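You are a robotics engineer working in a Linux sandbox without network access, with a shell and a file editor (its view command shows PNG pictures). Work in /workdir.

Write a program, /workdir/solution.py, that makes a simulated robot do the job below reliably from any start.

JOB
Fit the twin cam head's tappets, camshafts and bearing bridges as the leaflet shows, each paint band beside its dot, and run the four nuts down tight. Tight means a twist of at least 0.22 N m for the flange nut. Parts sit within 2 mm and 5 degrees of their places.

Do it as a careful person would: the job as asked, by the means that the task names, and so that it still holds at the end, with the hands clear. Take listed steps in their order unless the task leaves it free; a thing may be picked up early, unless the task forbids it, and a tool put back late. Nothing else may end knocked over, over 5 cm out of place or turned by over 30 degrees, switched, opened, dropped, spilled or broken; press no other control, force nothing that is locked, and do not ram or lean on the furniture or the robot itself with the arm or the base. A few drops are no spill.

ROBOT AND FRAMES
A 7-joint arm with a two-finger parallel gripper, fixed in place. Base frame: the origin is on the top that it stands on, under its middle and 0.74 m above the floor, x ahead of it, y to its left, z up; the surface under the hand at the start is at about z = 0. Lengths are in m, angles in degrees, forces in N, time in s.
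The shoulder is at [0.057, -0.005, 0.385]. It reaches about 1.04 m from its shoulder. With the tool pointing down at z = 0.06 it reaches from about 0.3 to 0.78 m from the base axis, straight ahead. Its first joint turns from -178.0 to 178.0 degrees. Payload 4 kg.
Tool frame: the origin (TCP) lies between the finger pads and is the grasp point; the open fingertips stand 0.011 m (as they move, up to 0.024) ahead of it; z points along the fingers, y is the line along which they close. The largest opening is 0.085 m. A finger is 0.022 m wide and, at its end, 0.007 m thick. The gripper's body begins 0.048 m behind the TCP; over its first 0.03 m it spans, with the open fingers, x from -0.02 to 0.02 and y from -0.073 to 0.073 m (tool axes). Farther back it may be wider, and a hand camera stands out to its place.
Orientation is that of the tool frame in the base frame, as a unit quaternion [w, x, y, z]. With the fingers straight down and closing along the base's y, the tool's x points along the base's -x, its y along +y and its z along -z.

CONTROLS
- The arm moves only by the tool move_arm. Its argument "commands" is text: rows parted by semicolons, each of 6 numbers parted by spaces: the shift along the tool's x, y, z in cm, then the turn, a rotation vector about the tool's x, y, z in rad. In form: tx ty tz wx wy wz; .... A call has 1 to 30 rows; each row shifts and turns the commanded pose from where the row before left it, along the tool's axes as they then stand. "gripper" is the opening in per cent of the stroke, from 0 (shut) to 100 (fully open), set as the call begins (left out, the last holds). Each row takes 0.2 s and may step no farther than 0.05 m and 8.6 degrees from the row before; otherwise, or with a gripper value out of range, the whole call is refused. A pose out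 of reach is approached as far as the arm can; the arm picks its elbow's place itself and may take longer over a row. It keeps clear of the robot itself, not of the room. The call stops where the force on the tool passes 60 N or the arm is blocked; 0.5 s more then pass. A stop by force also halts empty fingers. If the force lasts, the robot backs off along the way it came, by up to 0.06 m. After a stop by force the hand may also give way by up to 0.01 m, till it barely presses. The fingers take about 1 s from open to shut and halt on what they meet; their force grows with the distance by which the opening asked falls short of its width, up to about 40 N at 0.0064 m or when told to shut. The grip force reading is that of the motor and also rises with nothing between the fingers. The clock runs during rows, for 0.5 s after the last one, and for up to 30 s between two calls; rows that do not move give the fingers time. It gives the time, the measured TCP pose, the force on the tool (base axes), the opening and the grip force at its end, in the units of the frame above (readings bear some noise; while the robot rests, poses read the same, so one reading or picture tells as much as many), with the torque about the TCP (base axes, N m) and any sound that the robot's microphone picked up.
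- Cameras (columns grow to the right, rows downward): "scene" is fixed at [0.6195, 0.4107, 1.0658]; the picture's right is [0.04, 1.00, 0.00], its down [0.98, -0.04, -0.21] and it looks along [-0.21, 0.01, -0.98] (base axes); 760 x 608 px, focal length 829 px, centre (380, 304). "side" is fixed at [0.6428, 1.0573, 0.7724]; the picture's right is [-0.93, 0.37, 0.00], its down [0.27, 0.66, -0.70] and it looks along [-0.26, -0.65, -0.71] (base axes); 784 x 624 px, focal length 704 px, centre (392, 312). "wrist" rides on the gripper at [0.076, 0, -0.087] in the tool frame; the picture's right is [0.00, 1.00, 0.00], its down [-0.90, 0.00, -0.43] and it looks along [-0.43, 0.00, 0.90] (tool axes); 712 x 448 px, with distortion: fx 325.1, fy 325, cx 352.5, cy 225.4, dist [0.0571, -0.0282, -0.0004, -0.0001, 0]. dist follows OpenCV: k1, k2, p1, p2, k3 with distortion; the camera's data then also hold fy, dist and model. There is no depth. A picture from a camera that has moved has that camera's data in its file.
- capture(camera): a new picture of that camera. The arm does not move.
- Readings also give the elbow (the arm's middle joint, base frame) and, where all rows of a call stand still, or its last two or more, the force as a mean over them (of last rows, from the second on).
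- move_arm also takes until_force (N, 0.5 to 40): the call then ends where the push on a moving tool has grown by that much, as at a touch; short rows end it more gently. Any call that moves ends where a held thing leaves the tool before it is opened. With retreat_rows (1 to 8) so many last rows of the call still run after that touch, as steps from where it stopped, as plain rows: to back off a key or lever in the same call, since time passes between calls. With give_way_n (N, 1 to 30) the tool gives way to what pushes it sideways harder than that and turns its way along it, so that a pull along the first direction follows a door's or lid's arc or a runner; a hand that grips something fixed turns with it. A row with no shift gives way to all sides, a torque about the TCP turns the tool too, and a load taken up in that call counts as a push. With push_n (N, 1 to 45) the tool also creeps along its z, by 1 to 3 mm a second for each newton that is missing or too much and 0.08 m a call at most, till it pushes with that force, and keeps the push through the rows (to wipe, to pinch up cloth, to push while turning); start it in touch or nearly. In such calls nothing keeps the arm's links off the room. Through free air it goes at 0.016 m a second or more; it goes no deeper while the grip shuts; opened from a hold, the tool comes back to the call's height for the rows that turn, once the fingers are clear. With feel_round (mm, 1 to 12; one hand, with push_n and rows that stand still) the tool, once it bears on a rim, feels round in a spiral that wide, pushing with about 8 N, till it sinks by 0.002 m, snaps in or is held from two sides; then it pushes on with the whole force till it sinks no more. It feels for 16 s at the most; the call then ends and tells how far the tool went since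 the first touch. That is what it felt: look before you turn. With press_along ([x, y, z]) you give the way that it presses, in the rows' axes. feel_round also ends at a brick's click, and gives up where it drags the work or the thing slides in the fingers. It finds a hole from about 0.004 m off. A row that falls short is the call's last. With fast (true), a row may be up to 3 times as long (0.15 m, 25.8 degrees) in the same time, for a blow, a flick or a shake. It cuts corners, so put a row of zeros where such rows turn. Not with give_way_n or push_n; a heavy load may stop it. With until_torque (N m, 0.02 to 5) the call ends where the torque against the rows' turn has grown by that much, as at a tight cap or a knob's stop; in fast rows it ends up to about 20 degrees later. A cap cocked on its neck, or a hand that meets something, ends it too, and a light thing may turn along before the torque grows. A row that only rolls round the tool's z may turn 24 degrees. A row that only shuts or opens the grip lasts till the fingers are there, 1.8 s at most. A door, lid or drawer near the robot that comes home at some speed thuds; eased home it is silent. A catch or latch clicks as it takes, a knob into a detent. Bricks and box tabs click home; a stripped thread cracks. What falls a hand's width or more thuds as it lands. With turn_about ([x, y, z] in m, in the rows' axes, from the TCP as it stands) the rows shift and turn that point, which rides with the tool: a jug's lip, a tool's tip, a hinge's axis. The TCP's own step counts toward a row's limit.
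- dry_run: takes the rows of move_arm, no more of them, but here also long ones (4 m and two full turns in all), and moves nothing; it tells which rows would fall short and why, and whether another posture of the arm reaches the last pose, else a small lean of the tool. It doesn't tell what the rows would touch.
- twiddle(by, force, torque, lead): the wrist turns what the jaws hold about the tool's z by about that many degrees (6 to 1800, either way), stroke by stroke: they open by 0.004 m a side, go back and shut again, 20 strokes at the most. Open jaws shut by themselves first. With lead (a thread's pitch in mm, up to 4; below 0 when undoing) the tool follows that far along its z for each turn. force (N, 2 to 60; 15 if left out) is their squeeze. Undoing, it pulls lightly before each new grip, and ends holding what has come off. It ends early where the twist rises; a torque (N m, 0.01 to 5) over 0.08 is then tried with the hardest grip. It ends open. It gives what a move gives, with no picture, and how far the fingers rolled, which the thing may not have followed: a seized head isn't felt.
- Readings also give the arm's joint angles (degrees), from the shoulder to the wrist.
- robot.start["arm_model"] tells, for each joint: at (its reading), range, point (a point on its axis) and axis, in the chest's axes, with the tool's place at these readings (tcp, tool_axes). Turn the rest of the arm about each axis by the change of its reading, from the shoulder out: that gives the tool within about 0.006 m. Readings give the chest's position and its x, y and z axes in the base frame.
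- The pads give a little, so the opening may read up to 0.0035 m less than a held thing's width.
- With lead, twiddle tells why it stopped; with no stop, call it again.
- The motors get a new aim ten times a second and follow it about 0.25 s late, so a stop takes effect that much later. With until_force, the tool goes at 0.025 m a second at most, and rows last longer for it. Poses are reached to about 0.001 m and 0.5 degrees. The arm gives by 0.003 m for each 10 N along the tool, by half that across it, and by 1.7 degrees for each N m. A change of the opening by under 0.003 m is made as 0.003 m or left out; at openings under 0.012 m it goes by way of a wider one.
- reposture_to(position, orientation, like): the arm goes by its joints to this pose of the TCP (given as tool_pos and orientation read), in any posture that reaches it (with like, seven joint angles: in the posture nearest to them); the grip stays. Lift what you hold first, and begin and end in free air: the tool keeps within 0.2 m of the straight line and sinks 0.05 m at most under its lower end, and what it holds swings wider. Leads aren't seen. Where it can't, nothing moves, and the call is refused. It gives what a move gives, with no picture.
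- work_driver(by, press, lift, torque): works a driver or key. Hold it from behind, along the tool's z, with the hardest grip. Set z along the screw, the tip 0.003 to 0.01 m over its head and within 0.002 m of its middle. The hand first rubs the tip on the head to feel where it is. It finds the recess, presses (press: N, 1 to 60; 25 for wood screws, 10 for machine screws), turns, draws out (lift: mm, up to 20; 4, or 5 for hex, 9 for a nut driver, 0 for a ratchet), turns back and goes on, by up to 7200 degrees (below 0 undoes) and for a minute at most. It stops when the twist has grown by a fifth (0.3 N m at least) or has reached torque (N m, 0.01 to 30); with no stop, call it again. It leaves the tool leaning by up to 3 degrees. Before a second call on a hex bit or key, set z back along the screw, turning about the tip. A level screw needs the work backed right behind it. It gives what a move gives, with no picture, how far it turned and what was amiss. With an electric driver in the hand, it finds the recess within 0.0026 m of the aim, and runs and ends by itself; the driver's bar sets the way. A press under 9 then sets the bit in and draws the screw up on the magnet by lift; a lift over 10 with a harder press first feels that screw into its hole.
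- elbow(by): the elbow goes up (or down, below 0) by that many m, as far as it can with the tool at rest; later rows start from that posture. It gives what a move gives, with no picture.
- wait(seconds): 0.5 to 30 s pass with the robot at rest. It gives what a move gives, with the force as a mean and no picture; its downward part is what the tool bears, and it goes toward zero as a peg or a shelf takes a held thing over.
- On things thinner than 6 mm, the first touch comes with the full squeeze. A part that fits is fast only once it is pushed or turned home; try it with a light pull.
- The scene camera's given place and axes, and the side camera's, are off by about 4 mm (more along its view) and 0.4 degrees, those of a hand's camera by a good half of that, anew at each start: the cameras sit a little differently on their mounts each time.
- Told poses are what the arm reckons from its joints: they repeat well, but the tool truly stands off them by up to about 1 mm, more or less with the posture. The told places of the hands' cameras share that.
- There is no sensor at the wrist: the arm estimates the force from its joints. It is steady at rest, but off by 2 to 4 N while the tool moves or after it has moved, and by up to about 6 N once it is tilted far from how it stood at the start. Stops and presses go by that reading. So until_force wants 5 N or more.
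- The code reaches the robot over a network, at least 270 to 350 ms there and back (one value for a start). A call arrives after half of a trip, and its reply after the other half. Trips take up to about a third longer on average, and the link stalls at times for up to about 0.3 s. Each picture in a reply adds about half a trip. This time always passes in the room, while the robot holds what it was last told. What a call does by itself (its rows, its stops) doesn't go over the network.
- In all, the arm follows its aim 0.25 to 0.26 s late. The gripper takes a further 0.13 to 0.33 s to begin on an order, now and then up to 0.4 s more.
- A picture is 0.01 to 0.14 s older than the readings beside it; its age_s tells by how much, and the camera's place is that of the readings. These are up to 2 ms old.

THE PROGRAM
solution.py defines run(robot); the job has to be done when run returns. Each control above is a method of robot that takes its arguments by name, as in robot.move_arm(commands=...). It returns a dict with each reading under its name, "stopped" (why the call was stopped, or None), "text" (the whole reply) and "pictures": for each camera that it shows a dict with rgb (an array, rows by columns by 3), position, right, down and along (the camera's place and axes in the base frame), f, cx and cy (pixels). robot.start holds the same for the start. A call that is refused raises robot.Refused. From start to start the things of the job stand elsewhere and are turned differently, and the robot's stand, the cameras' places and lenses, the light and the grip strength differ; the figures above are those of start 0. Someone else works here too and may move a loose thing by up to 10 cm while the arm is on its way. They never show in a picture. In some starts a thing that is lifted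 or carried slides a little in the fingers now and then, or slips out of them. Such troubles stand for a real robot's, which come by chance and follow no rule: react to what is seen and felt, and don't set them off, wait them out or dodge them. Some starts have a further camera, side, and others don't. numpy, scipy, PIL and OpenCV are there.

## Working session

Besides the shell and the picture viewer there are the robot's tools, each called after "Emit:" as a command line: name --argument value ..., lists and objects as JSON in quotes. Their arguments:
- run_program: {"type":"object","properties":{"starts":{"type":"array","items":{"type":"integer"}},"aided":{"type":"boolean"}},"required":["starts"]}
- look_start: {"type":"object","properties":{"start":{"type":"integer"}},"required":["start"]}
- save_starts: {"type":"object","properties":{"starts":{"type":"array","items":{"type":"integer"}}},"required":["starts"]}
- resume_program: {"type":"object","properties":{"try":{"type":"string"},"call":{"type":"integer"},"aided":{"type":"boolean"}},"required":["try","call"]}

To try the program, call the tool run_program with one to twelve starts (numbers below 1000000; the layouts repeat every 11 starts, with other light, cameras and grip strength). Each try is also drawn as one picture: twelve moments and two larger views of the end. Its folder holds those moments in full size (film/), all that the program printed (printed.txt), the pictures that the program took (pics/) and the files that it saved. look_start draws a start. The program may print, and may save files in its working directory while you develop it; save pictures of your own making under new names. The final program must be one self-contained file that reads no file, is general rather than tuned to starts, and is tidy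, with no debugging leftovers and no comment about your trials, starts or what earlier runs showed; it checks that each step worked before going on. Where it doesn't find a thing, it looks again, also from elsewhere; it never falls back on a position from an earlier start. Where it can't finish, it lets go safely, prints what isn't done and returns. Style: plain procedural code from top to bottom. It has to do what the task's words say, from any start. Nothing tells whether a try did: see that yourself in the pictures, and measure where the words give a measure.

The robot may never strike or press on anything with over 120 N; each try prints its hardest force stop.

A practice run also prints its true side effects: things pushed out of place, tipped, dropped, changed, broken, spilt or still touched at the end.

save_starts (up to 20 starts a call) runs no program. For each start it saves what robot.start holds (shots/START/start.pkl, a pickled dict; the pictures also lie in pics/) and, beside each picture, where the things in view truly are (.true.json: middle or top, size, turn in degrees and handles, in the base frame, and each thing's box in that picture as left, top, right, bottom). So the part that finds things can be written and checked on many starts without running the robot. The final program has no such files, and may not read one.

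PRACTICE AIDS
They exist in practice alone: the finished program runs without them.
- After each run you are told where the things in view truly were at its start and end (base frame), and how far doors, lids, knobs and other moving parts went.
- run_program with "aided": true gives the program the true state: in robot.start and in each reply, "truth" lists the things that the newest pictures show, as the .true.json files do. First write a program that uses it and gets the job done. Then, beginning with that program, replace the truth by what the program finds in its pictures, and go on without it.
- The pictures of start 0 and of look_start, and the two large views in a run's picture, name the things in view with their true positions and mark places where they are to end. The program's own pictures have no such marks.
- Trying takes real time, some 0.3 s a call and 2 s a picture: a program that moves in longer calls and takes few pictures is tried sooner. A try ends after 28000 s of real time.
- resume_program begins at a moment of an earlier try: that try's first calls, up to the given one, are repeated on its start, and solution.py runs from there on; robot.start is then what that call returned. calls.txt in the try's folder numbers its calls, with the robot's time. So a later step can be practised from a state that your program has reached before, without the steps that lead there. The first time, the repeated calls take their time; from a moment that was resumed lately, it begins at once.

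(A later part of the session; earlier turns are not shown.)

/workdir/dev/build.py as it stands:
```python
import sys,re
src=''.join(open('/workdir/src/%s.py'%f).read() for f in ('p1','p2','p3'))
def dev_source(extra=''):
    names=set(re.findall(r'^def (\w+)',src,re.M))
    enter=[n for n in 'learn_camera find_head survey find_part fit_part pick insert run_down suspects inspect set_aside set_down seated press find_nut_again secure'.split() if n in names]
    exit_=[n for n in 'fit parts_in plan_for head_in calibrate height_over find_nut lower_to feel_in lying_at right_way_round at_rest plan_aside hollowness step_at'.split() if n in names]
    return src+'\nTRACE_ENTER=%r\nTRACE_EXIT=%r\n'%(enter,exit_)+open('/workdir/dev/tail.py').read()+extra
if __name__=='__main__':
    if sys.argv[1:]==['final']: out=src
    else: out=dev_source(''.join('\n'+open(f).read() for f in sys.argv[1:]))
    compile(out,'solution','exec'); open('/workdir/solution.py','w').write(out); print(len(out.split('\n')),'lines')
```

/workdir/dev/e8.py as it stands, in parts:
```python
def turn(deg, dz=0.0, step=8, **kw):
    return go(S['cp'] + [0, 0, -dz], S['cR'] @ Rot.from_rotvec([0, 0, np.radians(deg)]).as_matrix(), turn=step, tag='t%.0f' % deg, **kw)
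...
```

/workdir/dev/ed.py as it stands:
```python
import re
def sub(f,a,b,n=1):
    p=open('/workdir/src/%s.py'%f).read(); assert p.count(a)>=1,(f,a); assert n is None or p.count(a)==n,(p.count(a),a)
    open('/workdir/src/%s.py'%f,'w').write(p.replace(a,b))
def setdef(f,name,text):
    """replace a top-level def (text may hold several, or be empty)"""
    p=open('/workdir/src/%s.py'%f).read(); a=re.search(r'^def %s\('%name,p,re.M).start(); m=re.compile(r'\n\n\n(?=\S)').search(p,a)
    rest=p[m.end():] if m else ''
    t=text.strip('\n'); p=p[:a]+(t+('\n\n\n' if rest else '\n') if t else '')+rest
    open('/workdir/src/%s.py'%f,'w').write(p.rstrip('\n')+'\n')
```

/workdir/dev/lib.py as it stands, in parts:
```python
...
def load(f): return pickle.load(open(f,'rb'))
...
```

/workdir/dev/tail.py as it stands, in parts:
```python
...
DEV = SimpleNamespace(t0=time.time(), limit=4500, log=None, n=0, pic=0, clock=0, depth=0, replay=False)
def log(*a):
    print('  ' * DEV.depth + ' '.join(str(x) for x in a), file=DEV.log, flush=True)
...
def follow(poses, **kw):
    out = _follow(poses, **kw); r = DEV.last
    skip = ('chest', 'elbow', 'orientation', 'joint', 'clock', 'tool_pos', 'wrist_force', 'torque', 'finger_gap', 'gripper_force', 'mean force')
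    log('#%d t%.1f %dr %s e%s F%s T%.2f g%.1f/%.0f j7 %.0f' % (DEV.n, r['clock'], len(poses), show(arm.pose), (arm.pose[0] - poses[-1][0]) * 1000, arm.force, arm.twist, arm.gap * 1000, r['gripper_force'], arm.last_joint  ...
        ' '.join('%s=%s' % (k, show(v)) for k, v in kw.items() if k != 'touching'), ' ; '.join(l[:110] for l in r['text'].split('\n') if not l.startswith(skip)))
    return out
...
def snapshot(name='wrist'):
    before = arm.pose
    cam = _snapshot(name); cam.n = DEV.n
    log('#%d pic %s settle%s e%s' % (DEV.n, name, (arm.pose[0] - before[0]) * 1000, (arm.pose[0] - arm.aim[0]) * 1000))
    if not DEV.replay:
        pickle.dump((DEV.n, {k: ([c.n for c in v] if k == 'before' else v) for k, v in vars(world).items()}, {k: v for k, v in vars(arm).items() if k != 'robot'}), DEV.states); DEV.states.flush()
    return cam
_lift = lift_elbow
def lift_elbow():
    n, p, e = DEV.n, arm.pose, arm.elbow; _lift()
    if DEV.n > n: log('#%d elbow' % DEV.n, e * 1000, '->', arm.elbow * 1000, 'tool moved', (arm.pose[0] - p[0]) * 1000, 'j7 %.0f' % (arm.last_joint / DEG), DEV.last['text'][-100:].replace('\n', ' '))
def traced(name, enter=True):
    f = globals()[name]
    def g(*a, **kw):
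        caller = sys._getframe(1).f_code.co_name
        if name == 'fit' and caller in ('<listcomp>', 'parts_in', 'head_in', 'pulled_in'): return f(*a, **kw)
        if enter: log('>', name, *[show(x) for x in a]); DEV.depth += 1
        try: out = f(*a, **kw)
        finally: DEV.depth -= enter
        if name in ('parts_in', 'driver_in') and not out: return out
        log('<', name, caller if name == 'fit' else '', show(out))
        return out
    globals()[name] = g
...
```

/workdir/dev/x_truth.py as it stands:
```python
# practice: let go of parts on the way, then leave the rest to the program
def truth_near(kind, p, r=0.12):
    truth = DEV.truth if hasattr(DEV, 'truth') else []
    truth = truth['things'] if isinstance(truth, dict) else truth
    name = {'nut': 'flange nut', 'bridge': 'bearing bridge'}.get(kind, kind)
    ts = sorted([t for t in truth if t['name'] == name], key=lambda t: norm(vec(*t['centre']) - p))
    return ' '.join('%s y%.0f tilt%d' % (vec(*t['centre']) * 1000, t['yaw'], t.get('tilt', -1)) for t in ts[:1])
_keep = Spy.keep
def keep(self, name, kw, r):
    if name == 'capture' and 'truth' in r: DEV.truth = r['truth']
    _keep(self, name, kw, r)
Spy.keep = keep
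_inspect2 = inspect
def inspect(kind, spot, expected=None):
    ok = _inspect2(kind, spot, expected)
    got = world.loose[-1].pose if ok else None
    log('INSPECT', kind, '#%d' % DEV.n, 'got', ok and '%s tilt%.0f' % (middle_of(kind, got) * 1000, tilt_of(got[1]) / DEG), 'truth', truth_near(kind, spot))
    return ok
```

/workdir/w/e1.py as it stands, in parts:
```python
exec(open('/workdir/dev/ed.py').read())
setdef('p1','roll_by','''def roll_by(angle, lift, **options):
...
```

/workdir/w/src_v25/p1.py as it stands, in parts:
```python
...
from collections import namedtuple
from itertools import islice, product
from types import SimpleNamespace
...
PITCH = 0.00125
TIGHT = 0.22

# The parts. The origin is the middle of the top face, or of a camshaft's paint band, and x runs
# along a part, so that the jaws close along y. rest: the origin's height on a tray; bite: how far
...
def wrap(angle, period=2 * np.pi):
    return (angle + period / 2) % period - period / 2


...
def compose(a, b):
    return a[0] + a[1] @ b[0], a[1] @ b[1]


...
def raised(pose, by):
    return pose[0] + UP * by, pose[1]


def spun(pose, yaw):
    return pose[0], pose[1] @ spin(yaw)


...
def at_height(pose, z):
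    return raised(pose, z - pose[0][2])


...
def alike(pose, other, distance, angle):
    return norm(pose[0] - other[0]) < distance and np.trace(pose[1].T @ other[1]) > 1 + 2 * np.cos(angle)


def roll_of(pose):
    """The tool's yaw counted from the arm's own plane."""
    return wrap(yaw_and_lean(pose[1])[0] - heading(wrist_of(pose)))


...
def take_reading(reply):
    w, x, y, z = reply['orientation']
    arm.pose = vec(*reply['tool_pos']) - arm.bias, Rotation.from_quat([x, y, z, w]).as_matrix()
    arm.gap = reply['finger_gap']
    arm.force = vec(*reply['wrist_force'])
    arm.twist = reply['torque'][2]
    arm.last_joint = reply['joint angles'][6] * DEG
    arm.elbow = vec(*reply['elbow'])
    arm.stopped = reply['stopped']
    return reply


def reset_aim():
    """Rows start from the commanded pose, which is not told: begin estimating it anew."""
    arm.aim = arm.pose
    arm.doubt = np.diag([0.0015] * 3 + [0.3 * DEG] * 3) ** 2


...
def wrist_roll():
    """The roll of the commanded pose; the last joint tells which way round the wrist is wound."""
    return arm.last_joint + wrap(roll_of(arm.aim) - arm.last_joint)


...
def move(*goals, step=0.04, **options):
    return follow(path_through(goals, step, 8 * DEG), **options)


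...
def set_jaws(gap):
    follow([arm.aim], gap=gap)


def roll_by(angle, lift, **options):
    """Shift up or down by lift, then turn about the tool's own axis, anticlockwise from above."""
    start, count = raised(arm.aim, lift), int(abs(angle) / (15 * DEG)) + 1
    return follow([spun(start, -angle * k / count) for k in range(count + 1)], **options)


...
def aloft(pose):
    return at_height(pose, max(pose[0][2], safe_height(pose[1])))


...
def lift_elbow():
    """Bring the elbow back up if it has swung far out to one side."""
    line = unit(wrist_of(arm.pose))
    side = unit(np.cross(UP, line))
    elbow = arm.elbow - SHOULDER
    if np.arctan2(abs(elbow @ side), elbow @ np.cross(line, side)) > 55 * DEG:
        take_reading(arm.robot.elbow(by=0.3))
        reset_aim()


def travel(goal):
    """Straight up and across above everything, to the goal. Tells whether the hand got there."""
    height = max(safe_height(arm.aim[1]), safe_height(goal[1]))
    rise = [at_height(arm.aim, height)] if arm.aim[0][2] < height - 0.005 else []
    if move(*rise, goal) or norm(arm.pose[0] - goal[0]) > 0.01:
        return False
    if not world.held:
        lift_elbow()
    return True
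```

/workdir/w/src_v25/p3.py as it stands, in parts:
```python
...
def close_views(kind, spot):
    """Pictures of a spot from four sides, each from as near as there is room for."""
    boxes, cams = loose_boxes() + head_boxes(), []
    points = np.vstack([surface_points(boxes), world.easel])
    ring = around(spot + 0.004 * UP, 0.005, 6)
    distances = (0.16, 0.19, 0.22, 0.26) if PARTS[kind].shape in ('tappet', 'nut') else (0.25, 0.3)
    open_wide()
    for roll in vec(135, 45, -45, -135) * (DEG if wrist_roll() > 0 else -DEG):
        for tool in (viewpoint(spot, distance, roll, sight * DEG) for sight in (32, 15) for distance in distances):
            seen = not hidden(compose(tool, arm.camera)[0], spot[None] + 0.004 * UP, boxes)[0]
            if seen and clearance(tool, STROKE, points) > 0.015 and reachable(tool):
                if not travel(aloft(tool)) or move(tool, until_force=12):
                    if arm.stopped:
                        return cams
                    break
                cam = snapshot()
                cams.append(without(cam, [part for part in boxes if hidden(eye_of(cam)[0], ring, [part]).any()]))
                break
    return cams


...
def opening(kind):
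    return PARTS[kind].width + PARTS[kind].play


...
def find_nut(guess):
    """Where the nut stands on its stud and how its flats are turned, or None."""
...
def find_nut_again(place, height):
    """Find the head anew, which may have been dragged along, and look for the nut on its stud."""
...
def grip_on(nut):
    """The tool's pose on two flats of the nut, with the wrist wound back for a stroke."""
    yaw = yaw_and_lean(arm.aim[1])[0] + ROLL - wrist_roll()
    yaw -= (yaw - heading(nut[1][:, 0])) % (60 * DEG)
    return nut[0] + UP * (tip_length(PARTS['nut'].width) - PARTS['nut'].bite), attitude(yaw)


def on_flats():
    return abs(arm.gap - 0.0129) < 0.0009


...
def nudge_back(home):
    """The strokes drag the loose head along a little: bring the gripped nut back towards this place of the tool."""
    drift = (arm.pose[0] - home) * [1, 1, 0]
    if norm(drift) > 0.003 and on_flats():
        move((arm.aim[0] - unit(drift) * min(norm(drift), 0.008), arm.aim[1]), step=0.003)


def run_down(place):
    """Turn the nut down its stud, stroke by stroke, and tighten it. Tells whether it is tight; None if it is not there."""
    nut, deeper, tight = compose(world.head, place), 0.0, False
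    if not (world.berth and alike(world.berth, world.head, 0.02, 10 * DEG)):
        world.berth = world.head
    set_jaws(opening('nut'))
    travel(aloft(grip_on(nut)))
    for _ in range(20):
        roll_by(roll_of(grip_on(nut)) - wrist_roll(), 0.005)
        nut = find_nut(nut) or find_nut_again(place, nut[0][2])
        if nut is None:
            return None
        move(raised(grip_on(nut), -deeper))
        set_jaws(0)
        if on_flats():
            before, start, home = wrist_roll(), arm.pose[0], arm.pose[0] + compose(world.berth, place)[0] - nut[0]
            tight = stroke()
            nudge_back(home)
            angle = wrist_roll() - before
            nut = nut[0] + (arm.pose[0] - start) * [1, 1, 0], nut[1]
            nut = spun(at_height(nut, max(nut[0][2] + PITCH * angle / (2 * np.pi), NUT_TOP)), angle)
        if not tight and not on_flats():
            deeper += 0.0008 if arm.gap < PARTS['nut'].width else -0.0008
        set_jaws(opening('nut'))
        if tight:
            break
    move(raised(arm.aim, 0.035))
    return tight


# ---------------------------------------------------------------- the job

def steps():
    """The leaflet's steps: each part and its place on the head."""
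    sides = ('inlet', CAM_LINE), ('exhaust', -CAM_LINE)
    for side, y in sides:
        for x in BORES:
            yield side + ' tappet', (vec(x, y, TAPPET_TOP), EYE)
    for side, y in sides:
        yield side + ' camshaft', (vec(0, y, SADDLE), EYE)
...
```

```bash
cd /workdir && grep -n "arm.force\|arm.twist\|arm.stopped\|arm.elbow\|arm.last_joint\|TIGHT" src/*.py dev/*.py | cut -c1-170
cat > w/e90.py <<'EOF'
exec(open('/workdir/dev/ed.py').read())
sub('p1','''    arm.gap = reply['finger_gap']
    arm.force = vec(*reply['wrist_force'])
    arm.twist = reply['torque'][2]
    arm.last_joint = reply['joint angles'][6] * DEG
    arm.elbow = vec(*reply['elbow'])
    arm.stopped = reply['stopped']
    return reply
''','''    arm.gap, arm.joints, arm.reply = reply['finger_gap'], vec(*reply['joint angles']) * DEG, reply
    return reply
''')
sub('p1','return arm.last_joint + wrap(roll_of(arm.aim) - arm.last_joint)','return arm.joints[6] + wrap(roll_of(arm.aim) - arm.joints[6])')
sub('p1','elbow = arm.elbow - SHOULDER',"elbow = arm.reply['elbow'] - SHOULDER")
sub('p3','if arm.stopped:',"if arm.reply['stopped']:")
sub('p1','''def travel(goal):''','''def unflip_wrist():
    """Bring the wrist back if it has flipped over, which halves the turn that it has left either way."""
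    if abs(arm.joints[4]) < 110 * DEG or arm.joints[5] > 0:
        return
    goal = arm.aim
    move(at_height(goal, max(goal[0][2], 0.32)))
    like = np.r_[arm.joints[:4], wrap(arm.joints[4:] * [1, -1, 1] + [np.pi, 0, np.pi])] / DEG
    with suppress(arm.robot.Refused):
        take_reading(arm.robot.reposture_to(position=arm.reply['tool_pos'], orientation=arm.reply['orientation'],
                                            like=like.tolist()))
        reset_aim()
    move(goal)


def travel(goal):''')
sub('p1','''        lift_elbow()
    return True''','''        lift_elbow()
        unflip_wrist()
    return True''')
sub('p1','from itertools import','from contextlib import suppress\nfrom itertools import')
sub('p1','TIGHT = 0.22\n','TIGHT = 0.22\nFIRM_GRIP = 33\n')
setdef('p3','stroke','''
def jaws_spread():
    """Whether the nut has resisted till its corners spread the jaws, which takes a twist of more than TIGHT."""
    return not on_flats() and arm.gap > PARTS['nut'].width


def stroke():
    """Turn the gripped nut as far as the wrist goes, and on by small steps once it resists."""
    if roll_by(-ROLL - wrist_roll(), -0.001, until_torque=TIGHT):
        for _ in range(10):
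            if not on_flats() or wrist_roll() < -ROLL - 10 * DEG or roll_by(-4 * DEG, 0):
                break


def bear_down():
    """A short turn with the fingertips pressed on the flange, whose friction adds to the twist that the flats take."""
    sinking = [raised(arm.aim, -0.003 * k) for k in range(1, 7)]
    turning = [spun(sinking[-1], 3 * k * DEG) for k in range(1, 7)]
    follow(sinking + turning + [raised(turning[-1], 0.004 * k) for k in range(1, 5)])
''')
setdef('p3','run_down','''
def run_down(place):
    """Turn the nut down its stud, stroke by stroke, and tighten it. Tells whether it is tight; None if it is not there.

    A weak grip is spread by little more than the twist that is asked for, and so bears down for one more turn.
    """
    nut, deeper, snug, tight = compose(world.head, place), 0.0, False, False
    if not (world.berth and alike(world.berth, world.head, 0.02, 10 * DEG)):
        world.berth = world.head
    set_jaws(opening('nut'))
    travel(aloft(grip_on(nut)))
    for _ in range(22):
        roll_by(roll_of(grip_on(nut)) - wrist_roll(), 0.005)
        nut = find_nut(nut) or find_nut_again(place, nut[0][2])
        if nut is None:
            return None
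        move(raised(grip_on(nut), -deeper))
        set_jaws(0)
        if on_flats():
            before, start, home = wrist_roll(), arm.pose[0], arm.pose[0] + compose(world.berth, place)[0] - nut[0]
            enough = snug or arm.reply['gripper_force'] > FIRM_GRIP
            if snug:
                bear_down()
            else:
                stroke()
            snug = jaws_spread()
            tight = snug and enough
            nudge_back(home)
            angle = wrist_roll() - before
            nut = nut[0] + (arm.pose[0] - start) * [1, 1, 0], nut[1]
            nut = spun(at_height(nut, max(nut[0][2] + PITCH * angle / (2 * np.pi), NUT_TOP)), angle)
        if not snug and not on_flats():
            deeper += 0.0008 if arm.gap < PARTS['nut'].width else -0.0008
        set_jaws(opening('nut'))
        if tight:
            break
    move(raised(arm.aim, 0.035))
    return tight or snug
''')
t=open('/workdir/dev/tail.py').read()
t=t.replace("arm.force, arm.twist, arm.gap * 1000, r['gripper_force'], arm.last_joint / DEG)","vec(*r['wrist_force']), r['torque'][2], arm.gap * 1000, r['gripper_force'], arm.joints[6] / DEG)")
t=t.replace("n, p, e = DEV.n, arm.pose, arm.elbow; _lift()","n, p, e = DEV.n, arm.pose, vec(*arm.reply['elbow']); _lift()").replace("arm.elbow * 1000","vec(*arm.reply['elbow']) * 1000").replace("(arm.last_joint / DEG)","(arm.joints[6] / DEG)")
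t=t.replace("if k != 'robot'}","if k not in ('robot', 'reply')}")
t=t.replace("def traced(name","""_unflip = unflip_wrist
def unflip_wrist():
    n, q = DEV.n, arm.joints; _unflip()
    if DEV.n > n: log('#%d UNFLIP' % DEV.n, q / DEG, '->', arm.joints / DEG)
def traced(name""")
open('/workdir/dev/tail.py','w').write(t)
EOF
python3 w/e90.py && python3 dev/build.py dev/x_truth.py && grep -n "arm.force\|arm.twist\|arm.stopped\|arm.elbow\|arm.last_joint" solution.py; ls start0/pics; python3 - <<'EOF'
import pickle
s=pickle.load(open('/workdir/shots/0/start.pkl','rb')); print(type(s['elbow']), type(s['tool_pos']), type(s['orientation']), s.keys())
EOF
```

```text
src/p1.py:44:TIGHT = 0.22
src/p1.py:310:    arm.force = vec(*reply['wrist_force'])
src/p1.py:311:    arm.twist = reply['torque'][2]
src/p1.py:312:    arm.last_joint = reply['joint angles'][6] * DEG
src/p1.py:313:    arm.elbow = vec(*reply['elbow'])
src/p1.py:314:    arm.stopped = reply['stopped']
src/p1.py:339:    return arm.last_joint + wrap(roll_of(arm.aim) - arm.last_joint)
src/p1.py:375:    """Run the rows through these poses. Returns why the arm stopped early, or None."""
src/p1.py:452:    elbow = arm.elbow - SHOULDER
src/p3.py:191:                    if arm.stopped:
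dev/tail.py:51:    log('#%d t%.1f %dr %s e%s F%s T%.2f g%.1f/%.0f j7 %.0f' % (DEV.n, r['clock'], len(poses), show(arm.pose), (arm.pose[0] - poses[-1][0]) * 1000, arm.forc
dev/tail.py:64:    n, p, e = DEV.n, arm.pose, arm.elbow; _lift()
dev/tail.py:65:    if DEV.n > n: log('#%d elbow' % DEV.n, e * 1000, '->', arm.elbow * 1000, 'tool moved', (arm.pose[0] - p[0]) * 1000, 'j7 %.0f' % (arm.last_joint / DEG),
2132 lines
372:    """Run the rows through these poses. Returns why the arm stopped early, or None."""
000_scene.json
000_scene.png
000_side.json
000_side.png
000_wrist.json
000_wrist.png
<class 'list'> <class 'list'> <class 'list'> dict_keys(['stopped', 'text', 'clock', 'tool_pos', 'orientation', 'wrist_force', 'torque', 'finger_gap', 'gripper_force', 'joint angles', 'elbow', 'chest position', 'chest axes', 'pictures', 'arm_model'])
```

View /workdir/start0/pics/000_scene.png

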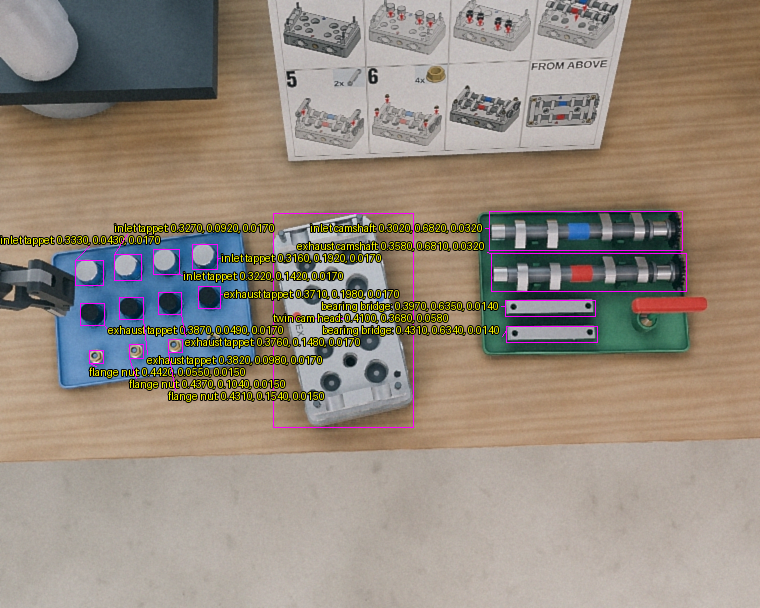

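Emit:
run_program --starts '[43,45,48,49,50,10,13,27,28,30,31,41]' --aided true

```text
start 43: the program ran to its end; ended at 1237 s after 632 calls; force stops 0; side effects: none; picture: runs/032_start43/film.png
truly, at the start (base frame, m): twin cam head middle [0.321, 0.405, 0.058], turned 175.0 degrees; inlet tappet middle [0.719, 0.319, 0.017], turned -177.0 degrees; inlet tappet middle [0.669, 0.316, 0.017], turned -177.0 degrees; inlet tappet middle [0.619, 0.313, 0.017], turned -177.0 degrees; inlet tappet middle [0.57, 0.31, 0.017], turned -177.0 degrees; inlet camshaft middle [0.033, 0.323, 0.032], turned -169.0 degrees; exhaust tappet middle [0.716, 0.374, 0.017], turned -177.0 degrees; exhaust tappet middle [0.666, 0.371, 0.017], turned -177.0 degrees; exhaust tappet middle [0.616, 0.368, 0.017], turned -177.0 degrees; exhaust tappet middle [0.566, 0.365, 0.017], turned -177.0 degrees; exhaust camshaft middle [0.022, 0.378, 0.032], turned -169.0 degrees; bearing bridge middle [0.058, 0.427, 0.014], turned 101.0 degrees; bearing bridge middle [0.052, 0.46, 0.014], turned 101.0 degrees; flange nut middle [0.713, 0.429, 0.015], turned -177.0 degrees; flange nut middle [0.663, 0.426, 0.015], turned -177.0 degrees; flange nut middle [0.613, 0.423, 0.015], turned -177.0 degrees
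truly, at the end (base frame, m): twin cam head middle [0.327, 0.412, 0.058], turned 176.0 degrees; inlet tappet middle [0.25, 0.39, 0.058], turned 29.0 degrees; inlet tappet middle [0.29, 0.386, 0.058], turned -151.0 degrees; inlet tappet middle [0.359, 0.381, 0.058], turned -151.0 degrees; inlet tappet middle [0.4, 0.378, 0.058], turned 75.0 degrees; inlet camshaft middle [0.318, 0.384, 0.086], turned 176.0 degrees; exhaust tappet middle [0.254, 0.445, 0.058], turned 1.0 degrees; exhaust tappet middle [0.295, 0.442, 0.058], turned -123.0 degrees; exhaust tappet middle [0.363, 0.437, 0.058], turned -151.0 degrees; exhaust tappet middle [0.404, 0.434, 0.058], turned 1.0 degrees; exhaust camshaft middle [0.322, 0.44, 0.086], turned 176.0 degrees; bearing bridge middle [0.43, 0.404, 0.095], turned -4.0 degrees; bearing bridge middle [0.225, 0.42, 0.095], turned 176.0 degrees; flange nut middle [0.221, 0.372, 0.108], turned -136.0 degrees; flange nut middle [0.228, 0.467, 0.108], turned 135.0 degrees; flange nut middle [0.426, 0.356, 0.108], turned -165.0 degrees
robot time 1236, calls 632, pics 143, real 1873

start 45: the program ran to its end; ended at 1153 s after 616 calls; force stops 0; side effects: none; picture: runs/032_start45/film.png
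truly, at the start (base frame, m): twin cam head middle [0.387, 0.413, 0.058], turned 171.0 degrees; inlet tappet middle [0.328, 0.011, 0.017], turned 100.0 degrees; inlet tappet middle [0.319, 0.061, 0.017], turned 100.0 degrees; inlet tappet middle [0.311, 0.11, 0.017], turned 100.0 degrees; inlet tappet middle [0.302, 0.159, 0.017], turned 100.0 degrees; inlet camshaft middle [0.318, 0.678, 0.032], turned 85.0 degrees; exhaust tappet middle [0.382, 0.021, 0.017], turned 100.0 degrees; exhaust tappet middle [0.373, 0.07, 0.017], turned 100.0 degrees; exhaust tappet middle [0.365, 0.119, 0.017], turned 100.0 degrees; exhaust tappet middle [0.356, 0.169, 0.017], turned 100.0 degrees; exhaust camshaft middle [0.374, 0.673, 0.032], turned 85.0 degrees; bearing bridge middle [0.41, 0.625, 0.014], turned -5.0 degrees; bearing bridge middle [0.444, 0.622, 0.014], turned -5.0 degrees; flange nut middle [0.436, 0.03, 0.015], turned 100.0 degrees; flange nut middle [0.428, 0.08, 0.015], turned 100.0 degrees; flange nut middle [0.419, 0.129, 0.015], turned 100.0 degrees
truly, at the end (base frame, m): twin cam head middle [0.39, 0.417, 0.058], turned 170.0 degrees; inlet tappet middle [0.311, 0.403, 0.058], turned 92.0 degrees; inlet tappet middle [0.351, 0.396, 0.058], turned 137.0 degrees; inlet tappet middle [0.419, 0.384, 0.058], turned 116.0 degrees; inlet tappet middle [0.459, 0.377, 0.058], turned 107.0 degrees; inlet camshaft middle [0.377, 0.391, 0.086], turned 170.0 degrees; exhaust tappet middle [0.32, 0.458, 0.058], turned 92.0 degrees; exhaust tappet middle [0.36, 0.451, 0.058], turned 162.0 degrees; exhaust tappet middle [0.428, 0.439, 0.058], turned 132.0 degrees; exhaust tappet middle [0.469, 0.432, 0.058], turned -88.0 degrees; exhaust camshaft middle [0.386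, 0.446, 0.086], turned 170.0 degrees; bearing bridge middle [0.492, 0.4, 0.095], turned -10.0 degrees; bearing bridge middle [0.288, 0.435, 0.095], turned -10.0 degrees; flange nut middle [0.28, 0.388, 0.108], turned -173.0 degrees; flange nut middle [0.296, 0.482, 0.108], turned 67.0 degrees; flange nut middle [0.483, 0.353, 0.108], turned 96.0 degrees
robot time 1153, calls 616, pics 139, real 1754

start 48: the program ran to its end; ended at 1332 s after 733 calls; force stops 0; side effects: none; picture: runs/032_start48/film.png
truly, at the start (base frame, m): twin cam head middle [0.338, 0.327, 0.058], turned -102.0 degrees; inlet tappet middle [0.708, 0.281, 0.017], turned -179.0 degrees; inlet tappet middle [0.658, 0.279, 0.017], turned -179.0 degrees; inlet tappet middle [0.608, 0.278, 0.017], turned -179.0 degrees; inlet tappet middle [0.558, 0.277, 0.017], turned -179.0 degrees; inlet camshaft middle [0.014, 0.28, 0.032], turned -172.0 degrees; exhaust tappet middle [0.707, 0.336, 0.017], turned -179.0 degrees; exhaust tappet middle [0.657, 0.334, 0.017], turned -179.0 degrees; exhaust tappet middle [0.607, 0.333, 0.017], turned -179.0 degrees; exhaust tappet middle [0.557, 0.332, 0.017], turned -179.0 degrees; exhaust camshaft middle [0.006, 0.335, 0.032], turned -172.0 degrees; bearing bridge middle [0.045, 0.381, 0.014], turned 98.0 degrees; bearing bridge middle [0.041, 0.415, 0.014], turned 98.0 degrees; flange nut middle [0.705, 0.391, 0.015], turned -179.0 degrees; flange nut middle [0.655, 0.389, 0.015], turned -179.0 degrees; flange nut middle [0.605, 0.388, 0.015], turned -179.0 degrees
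truly, at the end (base frame, m): twin cam head middle [0.336, 0.328, 0.058], turned -103.0 degrees; inlet tappet middle [0.347, 0.248, 0.058], turned -101.0 degrees; inlet tappet middle [0.356, 0.288, 0.058], turned -158.0 degrees; inlet tappet middle [0.371, 0.356, 0.058], turned -158.0 degrees; inlet tappet middle [0.38, 0.396, 0.058], turned -158.0 degrees; inlet camshaft middle [0.362, 0.315, 0.086], turned -103.0 degrees; exhaust tappet middle [0.292, 0.261, 0.058], turned 21.0 degrees; exhaust tappet middle [0.301, 0.301, 0.058], turned -114.0 degrees; exhaust tappet middle [0.316, 0.368, 0.058], turned -158.0 degrees; exhaust tappet middle [0.325, 0.408, 0.058], turned 79.0 degrees; exhaust camshaft middle [0.307, 0.328, 0.086], turned -103.0 degrees; bearing bridge middle [0.359, 0.429, 0.095], turned 77.0 degrees; bearing bridge middle [0.313, 0.228, 0.095], turned 77.0 degrees; flange nut middle [0.36, 0.217, 0.108], turned -145.0 degrees; flange nut middle [0.267, 0.238, 0.108], turned 148.0 degrees; flange nut middle [0.405, 0.418, 0.108], turned -174.0 degrees
robot time 1332, calls 733, pics 146, real 2004

start 49: the program ran to its end; ended at 1265 s after 645 calls; force stops 2, the hardest at 60 N; side effects: none; picture: runs/032_start49/film.png
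truly, at the start (base frame, m): twin cam head middle [0.363, 0.289, 0.058], turned 156.0 degrees; inlet tappet middle [0.333, -0.07, 0.017], turned 101.0 degrees; inlet tappet middle [0.324, -0.021, 0.017], turned 101.0 degrees; inlet tappet middle [0.314, 0.028, 0.017], turned 101.0 degrees; inlet tappet middle [0.304, 0.077, 0.017], turned 101.0 degrees; inlet camshaft middle [0.317, 0.645, 0.032], turned 97.0 degrees; exhaust tappet middle [0.387, -0.059, 0.017], turned 101.0 degrees; exhaust tappet middle [0.378, -0.01, 0.017], turned 101.0 degrees; exhaust tappet middle [0.368, 0.039, 0.017], turned 101.0 degrees; exhaust tappet middle [0.358, 0.088, 0.017], turned 101.0 degrees; exhaust camshaft middle [0.373, 0.652, 0.032], turned 97.0 degrees; bearing bridge middle [0.418, 0.612, 0.014], turned 7.0 degrees; bearing bridge middle [0.452, 0.616, 0.014], turned 7.0 degrees; flange nut middle [0.441, -0.049, 0.015], turned 101.0 degrees; flange nut middle [0.432, 0.0, 0.015], turned 101.0 degrees; flange nut middle [0.422, 0.049, 0.015], turned 101.0 degrees
truly, at the end (base frame, m): twin cam head middle [0.369, 0.294, 0.058], turned 157.0 degrees; inlet tappet middle [0.289, 0.298, 0.058], turned 168.0 degrees; inlet tappet middle [0.327, 0.282, 0.058], turned 155.0 degrees; inlet tappet middle [0.39, 0.255, 0.058], turned 167.0 degrees; inlet tappet middle [0.428, 0.238, 0.058], turned 104.0 degrees; inlet camshaft middle [0.352, 0.271, 0.086], turned 157.0 degrees; exhaust tappet middle [0.311, 0.349, 0.058], turned 78.0 degrees; exhaust tappet middle [0.349, 0.333, 0.058], turned -172.0 degrees; exhaust tappet middle [0.412, 0.306, 0.058], turned 140.0 degrees; exhaust tappet middle [0.45, 0.29, 0.058], turned -102.0 degrees; exhaust camshaft middle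 [0.374, 0.322, 0.086], turned 157.0 degrees; bearing bridge middle [0.464, 0.254, 0.095], turned -23.0 degrees; bearing bridge middle [0.275, 0.335, 0.095], turned -23.0 degrees; flange nut middle [0.256, 0.291, 0.108], turned 145.0 degrees; flange nut middle [0.293, 0.378, 0.108], turned -3.0 degrees; flange nut middle [0.445, 0.21, 0.108], turned 115.0 degrees
robot time 1264, calls 645, pics 146, real 1891

start 50: the program ran to its end; ended at 1268 s after 634 calls; force stops 0; side effects: none; picture: runs/032_start50/film.png
truly, at the start (base frame, m): twin cam head middle [0.353, 0.415, 0.058], turned 159.0 degrees; inlet tappet middle [0.748, 0.35, 0.017], turned -161.0 degrees; inlet tappet middle [0.7, 0.333, 0.017], turned -161.0 degrees; inlet tappet middle [0.653, 0.317, 0.017], turned -161.0 degrees; inlet tappet middle [0.606, 0.3, 0.017], turned -161.0 degrees; inlet camshaft middle [0.028, 0.326, 0.032], turned 165.0 degrees; exhaust tappet middle [0.729, 0.401, 0.017], turned -161.0 degrees; exhaust tappet middle [0.682, 0.385, 0.017], turned -161.0 degrees; exhaust tappet middle [0.635, 0.369, 0.017], turned -161.0 degrees; exhaust tappet middle [0.588, 0.352, 0.017], turned -161.0 degrees; exhaust camshaft middle [0.042, 0.38, 0.032], turned 165.0 degrees; bearing bridge middle [0.096, 0.407, 0.014], turned 75.0 degrees; bearing bridge middle [0.105, 0.44, 0.014], turned 75.0 degrees; flange nut middle [0.711, 0.453, 0.015], turned -161.0 degrees; flange nut middle [0.664, 0.437, 0.015], turned -161.0 degrees; flange nut middle [0.617, 0.421, 0.015], turned -161.0 degrees
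truly, at the end (base frame, m): twin cam head middle [0.36, 0.419, 0.058], turned 159.0 degrees; inlet tappet middle [0.28, 0.42, 0.058], turned -53.0 degrees; inlet tappet middle [0.318, 0.405, 0.058], turned -137.0 degrees; inlet tappet middle [0.383, 0.381, 0.058], turned -138.0 degrees; inlet tappet middle [0.421, 0.366, 0.058], turned -3.0 degrees; inlet camshaft middle [0.344, 0.395, 0.086], turned 159.0 degrees; exhaust tappet middle [0.3, 0.472, 0.058], turned 11.0 degrees; exhaust tappet middle [0.338, 0.458, 0.058], turned -125.0 degrees; exhaust tappet middle [0.403, 0.433, 0.058], turned -135.0 degrees; exhaust tappet middle [0.441, 0.418, 0.058], turned -4.0 degrees; exhaust camshaft middle [0.364, 0.448, 0.086], turned 159.0 degrees; bearing bridge middle [0.264, 0.456, 0.095], turned 159.0 degrees; bearing bridge middle [0.457, 0.382, 0.095], turned -21.0 degrees; flange nut middle [0.247, 0.411, 0.108], turned -153.0 degrees; flange nut middle [0.281, 0.5, 0.108], turned 117.0 degrees; flange nut middle [0.44, 0.338, 0.108], turned 177.0 degrees
robot time 1268, calls 634, pics 143, real 1944

start 10: the program ran to its end; ended at 1256 s after 682 calls; force stops 0; side effects: none; picture: runs/032_start10/film.png
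truly, at the start (base frame, m): twin cam head middle [0.321, 0.405, 0.058], turned 175.0 degrees; inlet tappet middle [0.719, 0.319, 0.017], turned -177.0 degrees; inlet tappet middle [0.669, 0.316, 0.017], turned -177.0 degrees; inlet tappet middle [0.619, 0.313, 0.017], turned -177.0 degrees; inlet tappet middle [0.57, 0.31, 0.017], turned -177.0 degrees; inlet camshaft middle [0.033, 0.323, 0.032], turned -169.0 degrees; exhaust tappet middle [0.716, 0.374, 0.017], turned -177.0 degrees; exhaust tappet middle [0.666, 0.371, 0.017], turned -177.0 degrees; exhaust tappet middle [0.616, 0.368, 0.017], turned -177.0 degrees; exhaust tappet middle [0.566, 0.365, 0.017], turned -177.0 degrees; exhaust camshaft middle [0.022, 0.378, 0.032], turned -169.0 degrees; bearing bridge middle [0.058, 0.427, 0.014], turned 101.0 degrees; bearing bridge middle [0.052, 0.46, 0.014], turned 101.0 degrees; flange nut middle [0.713, 0.429, 0.015], turned -177.0 degrees; flange nut middle [0.663, 0.426, 0.015], turned -177.0 degrees; flange nut middle [0.613, 0.423, 0.015], turned -177.0 degrees
truly, at the end (base frame, m): twin cam head middle [0.324, 0.409, 0.058], turned 175.0 degrees; inlet tappet middle [0.246, 0.388, 0.058], turned 30.0 degrees; inlet tappet middle [0.287, 0.385, 0.058], turned -150.0 degrees; inlet tappet middle [0.356, 0.378, 0.058], turned -151.0 degrees; inlet tappet middle [0.397, 0.374, 0.058], turned 73.0 degrees; inlet camshaft middle [0.315, 0.382, 0.086], turned 175.0 degrees; exhaust tappet middle [0.252, 0.444, 0.058], turned 1.0 degrees; exhaust tappet middle [0.292, 0.44, 0.058], turned -125.0 degrees; exhaust tappet middle [0.361, 0.434, 0.058], turned -150.0 degrees; exhaust tappet middle [0.402, 0.43, 0.058], turned 0.0 degrees; exhaust camshaft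 middle [0.32, 0.438, 0.086], turned 175.0 degrees; bearing bridge middle [0.427, 0.4, 0.095], turned -5.0 degrees; bearing bridge middle [0.222, 0.419, 0.095], turned 175.0 degrees; flange nut middle [0.217, 0.371, 0.108], turned -143.0 degrees; flange nut middle [0.226, 0.466, 0.108], turned 127.0 degrees; flange nut middle [0.422, 0.352, 0.108], turned -173.0 degrees
robot time 1256, calls 682, pics 141, real 1972

start 13: the program ran to its end; ended at 1858 s after 758 calls; force stops 0; side effects: none; picture: runs/032_start13/film.png
truly, at the start (base frame, m): twin cam head middle [0.343, 0.312, 0.058], turned 169.0 degrees; inlet tappet middle [0.736, 0.28, 0.017], turned -167.0 degrees; inlet tappet middle [0.688, 0.269, 0.017], turned -167.0 degrees; inlet tappet middle [0.639, 0.258, 0.017], turned -167.0 degrees; inlet tappet middle [0.59, 0.246, 0.017], turned -167.0 degrees; inlet camshaft middle [0.036, 0.265, 0.032], turned 172.0 degrees; exhaust tappet middle [0.724, 0.334, 0.017], turned -167.0 degrees; exhaust tappet middle [0.675, 0.323, 0.017], turned -167.0 degrees; exhaust tappet middle [0.627, 0.311, 0.017], turned -167.0 degrees; exhaust tappet middle [0.578, 0.3, 0.017], turned -167.0 degrees; exhaust camshaft middle [0.043, 0.32, 0.032], turned 172.0 degrees; bearing bridge middle [0.094, 0.353, 0.014], turned 82.0 degrees; bearing bridge middle [0.099, 0.387, 0.014], turned 82.0 degrees; flange nut middle [0.711, 0.388, 0.015], turned -167.0 degrees; flange nut middle [0.663, 0.376, 0.015], turned -167.0 degrees; flange nut middle [0.614, 0.365, 0.015], turned -167.0 degrees
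truly, at the end (base frame, m): twin cam head middle [0.343, 0.312, 0.058], turned 169.0 degrees; inlet tappet middle [0.263, 0.3, 0.058], turned 30.0 degrees; inlet tappet middle [0.303, 0.292, 0.058], turned -147.0 degrees; inlet tappet middle [0.371, 0.278, 0.058], turned -149.0 degrees; inlet tappet middle [0.411, 0.27, 0.058], turned -1.0 degrees; inlet camshaft middle [0.33, 0.286, 0.086], turned 169.0 degrees; exhaust tappet middle [0.274, 0.354, 0.058], turned 0.0 degrees; exhaust tappet middle [0.314, 0.346, 0.058], turned -125.0 degrees; exhaust tappet middle [0.382, 0.333, 0.058], turned -156.0 degrees; exhaust tappet middle [0.422, 0.325, 0.058], turned -2.0 degrees; exhaust camshaft middle [0.341, 0.341, 0.086], turned 169.0 degrees; bearing bridge middle [0.443, 0.292, 0.095], turned -11.0 degrees; bearing bridge middle [0.103, 0.398, 0.017], turned -95.0 degrees; flange nut middle [0.711, 0.387, 0.015], turned -167.0 degrees; flange nut middle [0.662, 0.376, 0.015], turned -167.0 degrees; flange nut middle [0.613, 0.365, 0.015], turned -167.0 degrees
Not done: the bridge at x = 102 mm, y = 0 mm on the head.
Not done: the nut at x = -102 mm, y = -47 mm on the head.
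Not done: the nut at x = -102 mm, y = 47 mm on the head.
Not done: the nut at x = 102 mm, y = -47 mm on the head.
Not done: the nut at x = 102 mm, y = 47 mm on the head.
robot time 1858, calls 758, pics 235, real 2187

start 27: the program ran to its end; ended at 1089 s after 582 calls; force stops 0; side effects: none; picture: runs/032_start27/film.png
truly, at the start (base frame, m): twin cam head middle [0.363, 0.289, 0.058], turned 156.0 degrees; inlet tappet middle [0.333, -0.07, 0.017], turned 101.0 degrees; inlet tappet middle [0.324, -0.021, 0.017], turned 101.0 degrees; inlet tappet middle [0.314, 0.028, 0.017], turned 101.0 degrees; inlet tappet middle [0.304, 0.077, 0.017], turned 101.0 degrees; inlet camshaft middle [0.317, 0.645, 0.032], turned 97.0 degrees; exhaust tappet middle [0.387, -0.059, 0.017], turned 101.0 degrees; exhaust tappet middle [0.378, -0.01, 0.017], turned 101.0 degrees; exhaust tappet middle [0.368, 0.039, 0.017], turned 101.0 degrees; exhaust tappet middle [0.358, 0.088, 0.017], turned 101.0 degrees; exhaust camshaft middle [0.373, 0.652, 0.032], turned 97.0 degrees; bearing bridge middle [0.418, 0.612, 0.014], turned 7.0 degrees; bearing bridge middle [0.452, 0.616, 0.014], turned 7.0 degrees; flange nut middle [0.441, -0.049, 0.015], turned 101.0 degrees; flange nut middle [0.432, 0.0, 0.015], turned 101.0 degrees; flange nut middle [0.422, 0.049, 0.015], turned 101.0 degrees
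truly, at the end (base frame, m): twin cam head middle [0.367, 0.292, 0.058], turned 156.0 degrees; inlet tappet middle [0.287, 0.297, 0.058], turned 77.0 degrees; inlet tappet middle [0.325, 0.281, 0.058], turned 138.0 degrees; inlet tappet middle [0.388, 0.252, 0.058], turned 136.0 degrees; inlet tappet middle [0.425, 0.235, 0.058], turned 103.0 degrees; inlet camshaft middle [0.349, 0.269, 0.086], turned 156.0 degrees; exhaust tappet middle [0.311, 0.348, 0.058], turned 77.0 degrees; exhaust tappet middle [0.348, 0.332, 0.058], turned -177.0 degrees; exhaust tappet middle [0.411, 0.303, 0.058], turned 140.0 degrees; exhaust tappet middle [0.448, 0.286, 0.058], turned -103.0 degrees; exhaust camshaft middle [0.372, 0.32, 0.086], turned 156.0 degrees; bearing bridge middle [0.462, 0.249, 0.095], turned -24.0 degrees; bearing bridge middle [0.274, 0.335, 0.095], turned -24.0 degrees; flange nut middle [0.254, 0.291, 0.108], turned 172.0 degrees; flange nut middle [0.293, 0.377, 0.108], turned 173.0 degrees; flange nut middle [0.442, 0.206, 0.108], turned 82.0 degrees
robot time 1089, calls 582, pics 138, real 1651

start 28: the program ran to its end; ended at 1461 s after 798 calls; force stops 0; side effects: none; picture: runs/032_start28/film.png
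truly, at the start (base frame, m): twin cam head middle [0.353, 0.415, 0.058], turned 159.0 degrees; inlet tappet middle [0.747, 0.35, 0.017], turned -161.0 degrees; inlet tappet middle [0.7, 0.333, 0.017], turned -161.0 degrees; inlet tappet middle [0.653, 0.317, 0.017], turned -161.0 degrees; inlet tappet middle [0.606, 0.301, 0.017], turned -161.0 degrees; inlet camshaft middle [0.028, 0.326, 0.032], turned 165.0 degrees; exhaust tappet middle [0.729, 0.402, 0.017], turned -161.0 degrees; exhaust tappet middle [0.682, 0.385, 0.017], turned -161.0 degrees; exhaust tappet middle [0.635, 0.369, 0.017], turned -161.0 degrees; exhaust tappet middle [0.588, 0.352, 0.017], turned -161.0 degrees; exhaust camshaft middle [0.042, 0.38, 0.032], turned 165.0 degrees; bearing bridge middle [0.096, 0.407, 0.014], turned 75.0 degrees; bearing bridge middle [0.105, 0.44, 0.014], turned 75.0 degrees; flange nut middle [0.711, 0.454, 0.015], turned -161.0 degrees; flange nut middle [0.664, 0.437, 0.015], turned -161.0 degrees; flange nut middle [0.617, 0.421, 0.015], turned -161.0 degrees
truly, at the end (base frame, m): twin cam head middle [0.37, 0.424, 0.058], turned 157.0 degrees; inlet tappet middle [0.29, 0.428, 0.058], turned -63.0 degrees; inlet tappet middle [0.327, 0.412, 0.058], turned -140.0 degrees; inlet tappet middle [0.391, 0.384, 0.058], turned -140.0 degrees; inlet tappet middle [0.428, 0.368, 0.058], turned -4.0 degrees; inlet camshaft middle [0.353, 0.401, 0.086], turned 157.0 degrees; exhaust tappet middle [0.312, 0.48, 0.058], turned 9.0 degrees; exhaust tappet middle [0.35, 0.463, 0.058], turned -126.0 degrees; exhaust tappet middle [0.413, 0.436, 0.058], turned -131.0 degrees; exhaust tappet middle [0.45, 0.42, 0.058], turned -2.0 degrees; exhaust camshaft middle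 [0.374, 0.452, 0.086], turned 157.0 degrees; bearing bridge middle [0.276, 0.465, 0.095], turned -23.0 degrees; bearing bridge middle [0.465, 0.383, 0.095], turned -23.0 degrees; flange nut middle [0.257, 0.421, 0.108], turned -157.0 degrees; flange nut middle [0.294, 0.508, 0.108], turned 115.0 degrees; flange nut middle [0.446, 0.339, 0.108], turned 174.0 degrees
robot time 1461, calls 798, pics 155, real 2387

start 30: the program ran to its end; ended at 1232 s after 665 calls; force stops 0; side effects: none; picture: runs/032_start30/film.png
truly, at the start (base frame, m): twin cam head middle [0.244, 0.327, 0.058], turned 78.0 degrees; inlet tappet middle [0.698, 0.304, 0.017], turned -160.0 degrees; inlet tappet middle [0.651, 0.287, 0.017], turned -160.0 degrees; inlet tappet middle [0.604, 0.27, 0.017], turned -160.0 degrees; inlet tappet middle [0.556, 0.253, 0.017], turned -160.0 degrees; inlet camshaft middle [-0.013, 0.25, 0.032], turned 174.0 degrees; exhaust tappet middle [0.679, 0.356, 0.017], turned -160.0 degrees; exhaust tappet middle [0.632, 0.339, 0.017], turned -160.0 degrees; exhaust tappet middle [0.585, 0.322, 0.017], turned -160.0 degrees; exhaust tappet middle [0.538, 0.305, 0.017], turned -160.0 degrees; exhaust camshaft middle [-0.008, 0.305, 0.032], turned 174.0 degrees; bearing bridge middle [0.042, 0.34, 0.014], turned 84.0 degrees; bearing bridge middle [0.045, 0.374, 0.014], turned 84.0 degrees; flange nut middle [0.661, 0.407, 0.015], turned -160.0 degrees; flange nut middle [0.614, 0.391, 0.015], turned -160.0 degrees; flange nut middle [0.567, 0.374, 0.015], turned -160.0 degrees
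truly, at the end (base frame, m): twin cam head middle [0.25, 0.324, 0.058], turned 78.0 degrees; inlet tappet middle [0.238, 0.403, 0.058], turned -84.0 degrees; inlet tappet middle [0.23, 0.363, 0.058], turned -129.0 degrees; inlet tappet middle [0.215, 0.296, 0.058], turned -129.0 degrees; inlet tappet middle [0.207, 0.256, 0.058], turned -84.0 degrees; inlet camshaft middle [0.224, 0.336, 0.086], turned 78.0 degrees; exhaust tappet middle [0.293, 0.392, 0.058], turned -140.0 degrees; exhaust tappet middle [0.284, 0.352, 0.058], turned -91.0 degrees; exhaust tappet middle [0.27, 0.284, 0.058], turned -136.0 degrees; exhaust tappet middle [0.261, 0.244, 0.058], turned -129.0 degrees; exhaust camshaft middle [0.278, 0.325, 0.086], turned 78.0 degrees; bearing bridge middle [0.228, 0.223, 0.095], turned 78.0 degrees; bearing bridge middle [0.272, 0.424, 0.095], turned 78.0 degrees; flange nut middle [0.225, 0.435, 0.108], turned 120.0 degrees; flange nut middle [0.318, 0.415, 0.108], turned -120.0 degrees; flange nut middle [0.182, 0.233, 0.108], turned -151.0 degrees
robot time 1232, calls 665, pics 140, real 1990

start 31: the program ran to its end; ended at 1254 s after 681 calls; force stops 2, the hardest at 60 N; side effects: none; picture: runs/032_start31/film.png
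truly, at the start (base frame, m): twin cam head middle [0.476, 0.002, 0.058], turned 5.0 degrees; inlet tappet middle [0.707, -0.306, 0.017], turned 144.0 degrees; inlet tappet middle [0.666, -0.277, 0.017], turned 144.0 degrees; inlet tappet middle [0.626, -0.248, 0.017], turned 144.0 degrees; inlet tappet middle [0.585, -0.218, 0.017], turned 144.0 degrees; inlet camshaft middle [0.196, 0.183, 0.032], turned 139.0 degrees; exhaust tappet middle [0.739, -0.262, 0.017], turned 144.0 degrees; exhaust tappet middle [0.699, -0.233, 0.017], turned 144.0 degrees; exhaust tappet middle [0.658, -0.203, 0.017], turned 144.0 degrees; exhaust tappet middle [0.618, -0.174, 0.017], turned 144.0 degrees; exhaust camshaft middle [0.233, 0.225, 0.032], turned 139.0 degrees; bearing bridge middle [0.293, 0.225, 0.014], turned 49.0 degrees; bearing bridge middle [0.316, 0.25, 0.014], turned 49.0 degrees; flange nut middle [0.771, -0.218, 0.015], turned 144.0 degrees; flange nut middle [0.731, -0.188, 0.015], turned 144.0 degrees; flange nut middle [0.69, -0.159, 0.015], turned 144.0 degrees
truly, at the end (base frame, m): twin cam head middle [0.475, -0.002, 0.058], turned 4.0 degrees; inlet tappet middle [0.549, 0.031, 0.058], turned -152.0 degrees; inlet tappet middle [0.508, 0.028, 0.058], turned 164.0 degrees; inlet tappet middle [0.439, 0.023, 0.058], turned 171.0 degrees; inlet tappet middle [0.398, 0.02, 0.058], turned -106.0 degrees; inlet camshaft middle [0.481, 0.026, 0.086], turned 4.0 degrees; exhaust tappet middle [0.553, -0.025, 0.058], turned 152.0 degrees; exhaust tappet middle [0.512, -0.028, 0.058], turned -163.0 degrees; exhaust tappet middle [0.443, -0.033, 0.058], turned 164.0 degrees; exhaust tappet middle [0.402, -0.036, 0.058], turned 164.0 degrees; exhaust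 camshaft middle [0.485, -0.03, 0.086], turned 4.0 degrees; bearing bridge middle [0.372, -0.01, 0.095], turned 4.0 degrees; bearing bridge middle [0.578, 0.004, 0.095], turned 4.0 degrees; flange nut middle [0.575, 0.052, 0.108], turned 50.0 degrees; flange nut middle [0.581, -0.043, 0.108], turned 111.0 degrees; flange nut middle [0.369, 0.038, 0.108], turned 81.0 degrees
robot time 1254, calls 681, pics 147, real 1950

start 41: the program ran to its end; ended at 1961 s after 1114 calls; force stops 8, the hardest at 60 N; side effects: none; picture: runs/032_start41/film.png
truly, at the start (base frame, m): twin cam head middle [0.244, 0.327, 0.058], turned 78.0 degrees; inlet tappet middle [0.698, 0.303, 0.017], turned -160.0 degrees; inlet tappet middle [0.651, 0.287, 0.017], turned -160.0 degrees; inlet tappet middle [0.604, 0.27, 0.017], turned -160.0 degrees; inlet tappet middle [0.557, 0.253, 0.017], turned -160.0 degrees; inlet camshaft middle [-0.013, 0.25, 0.032], turned 174.0 degrees; exhaust tappet middle [0.679, 0.355, 0.017], turned -160.0 degrees; exhaust tappet middle [0.632, 0.338, 0.017], turned -160.0 degrees; exhaust tappet middle [0.585, 0.322, 0.017], turned -160.0 degrees; exhaust tappet middle [0.538, 0.305, 0.017], turned -160.0 degrees; exhaust camshaft middle [-0.007, 0.305, 0.032], turned 174.0 degrees; bearing bridge middle [0.042, 0.34, 0.014], turned 84.0 degrees; bearing bridge middle [0.045, 0.374, 0.014], turned 84.0 degrees; flange nut middle [0.661, 0.407, 0.015], turned -160.0 degrees; flange nut middle [0.614, 0.39, 0.015], turned -160.0 degrees; flange nut middle [0.567, 0.374, 0.015], turned -160.0 degrees
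truly, at the end (base frame, m): twin cam head middle [0.244, 0.327, 0.058], turned 78.0 degrees; inlet tappet middle [0.233, 0.407, 0.058], turned -87.0 degrees; inlet tappet middle [0.224, 0.367, 0.058], turned -135.0 degrees; inlet tappet middle [0.21, 0.299, 0.058], turned -128.0 degrees; inlet tappet middle [0.201, 0.259, 0.058], turned -90.0 degrees; inlet camshaft middle [0.218, 0.34, 0.086], turned 78.0 degrees; exhaust tappet middle [0.288, 0.395, 0.058], turned -140.0 degrees; exhaust tappet middle [0.279, 0.355, 0.058], turned -92.0 degrees; exhaust tappet middle [0.264, 0.288, 0.058], turned -139.0 degrees; exhaust tappet middle [0.256, 0.248, 0.058], turned -136.0 degrees; exhaust camshaft middle [0.273, 0.328, 0.086], turned 78.0 degrees; bearing bridge middle [0.223, 0.226, 0.095], turned 78.0 degrees; bearing bridge middle [0.266, 0.428, 0.095], turned 78.0 degrees; flange nut middle [0.312, 0.418, 0.108], turned -173.0 degrees; flange nut middle [0.176, 0.237, 0.108], turned 147.0 degrees; flange nut middle [0.13, 0.268, 0.008], turned -96.0 degrees
Not done: the nut at x = -102 mm, y = -47 mm on the head.
Not done: the nut at x = 102 mm, y = 47 mm on the head.
robot time 1961, calls 1114, pics 234, real 2563
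```

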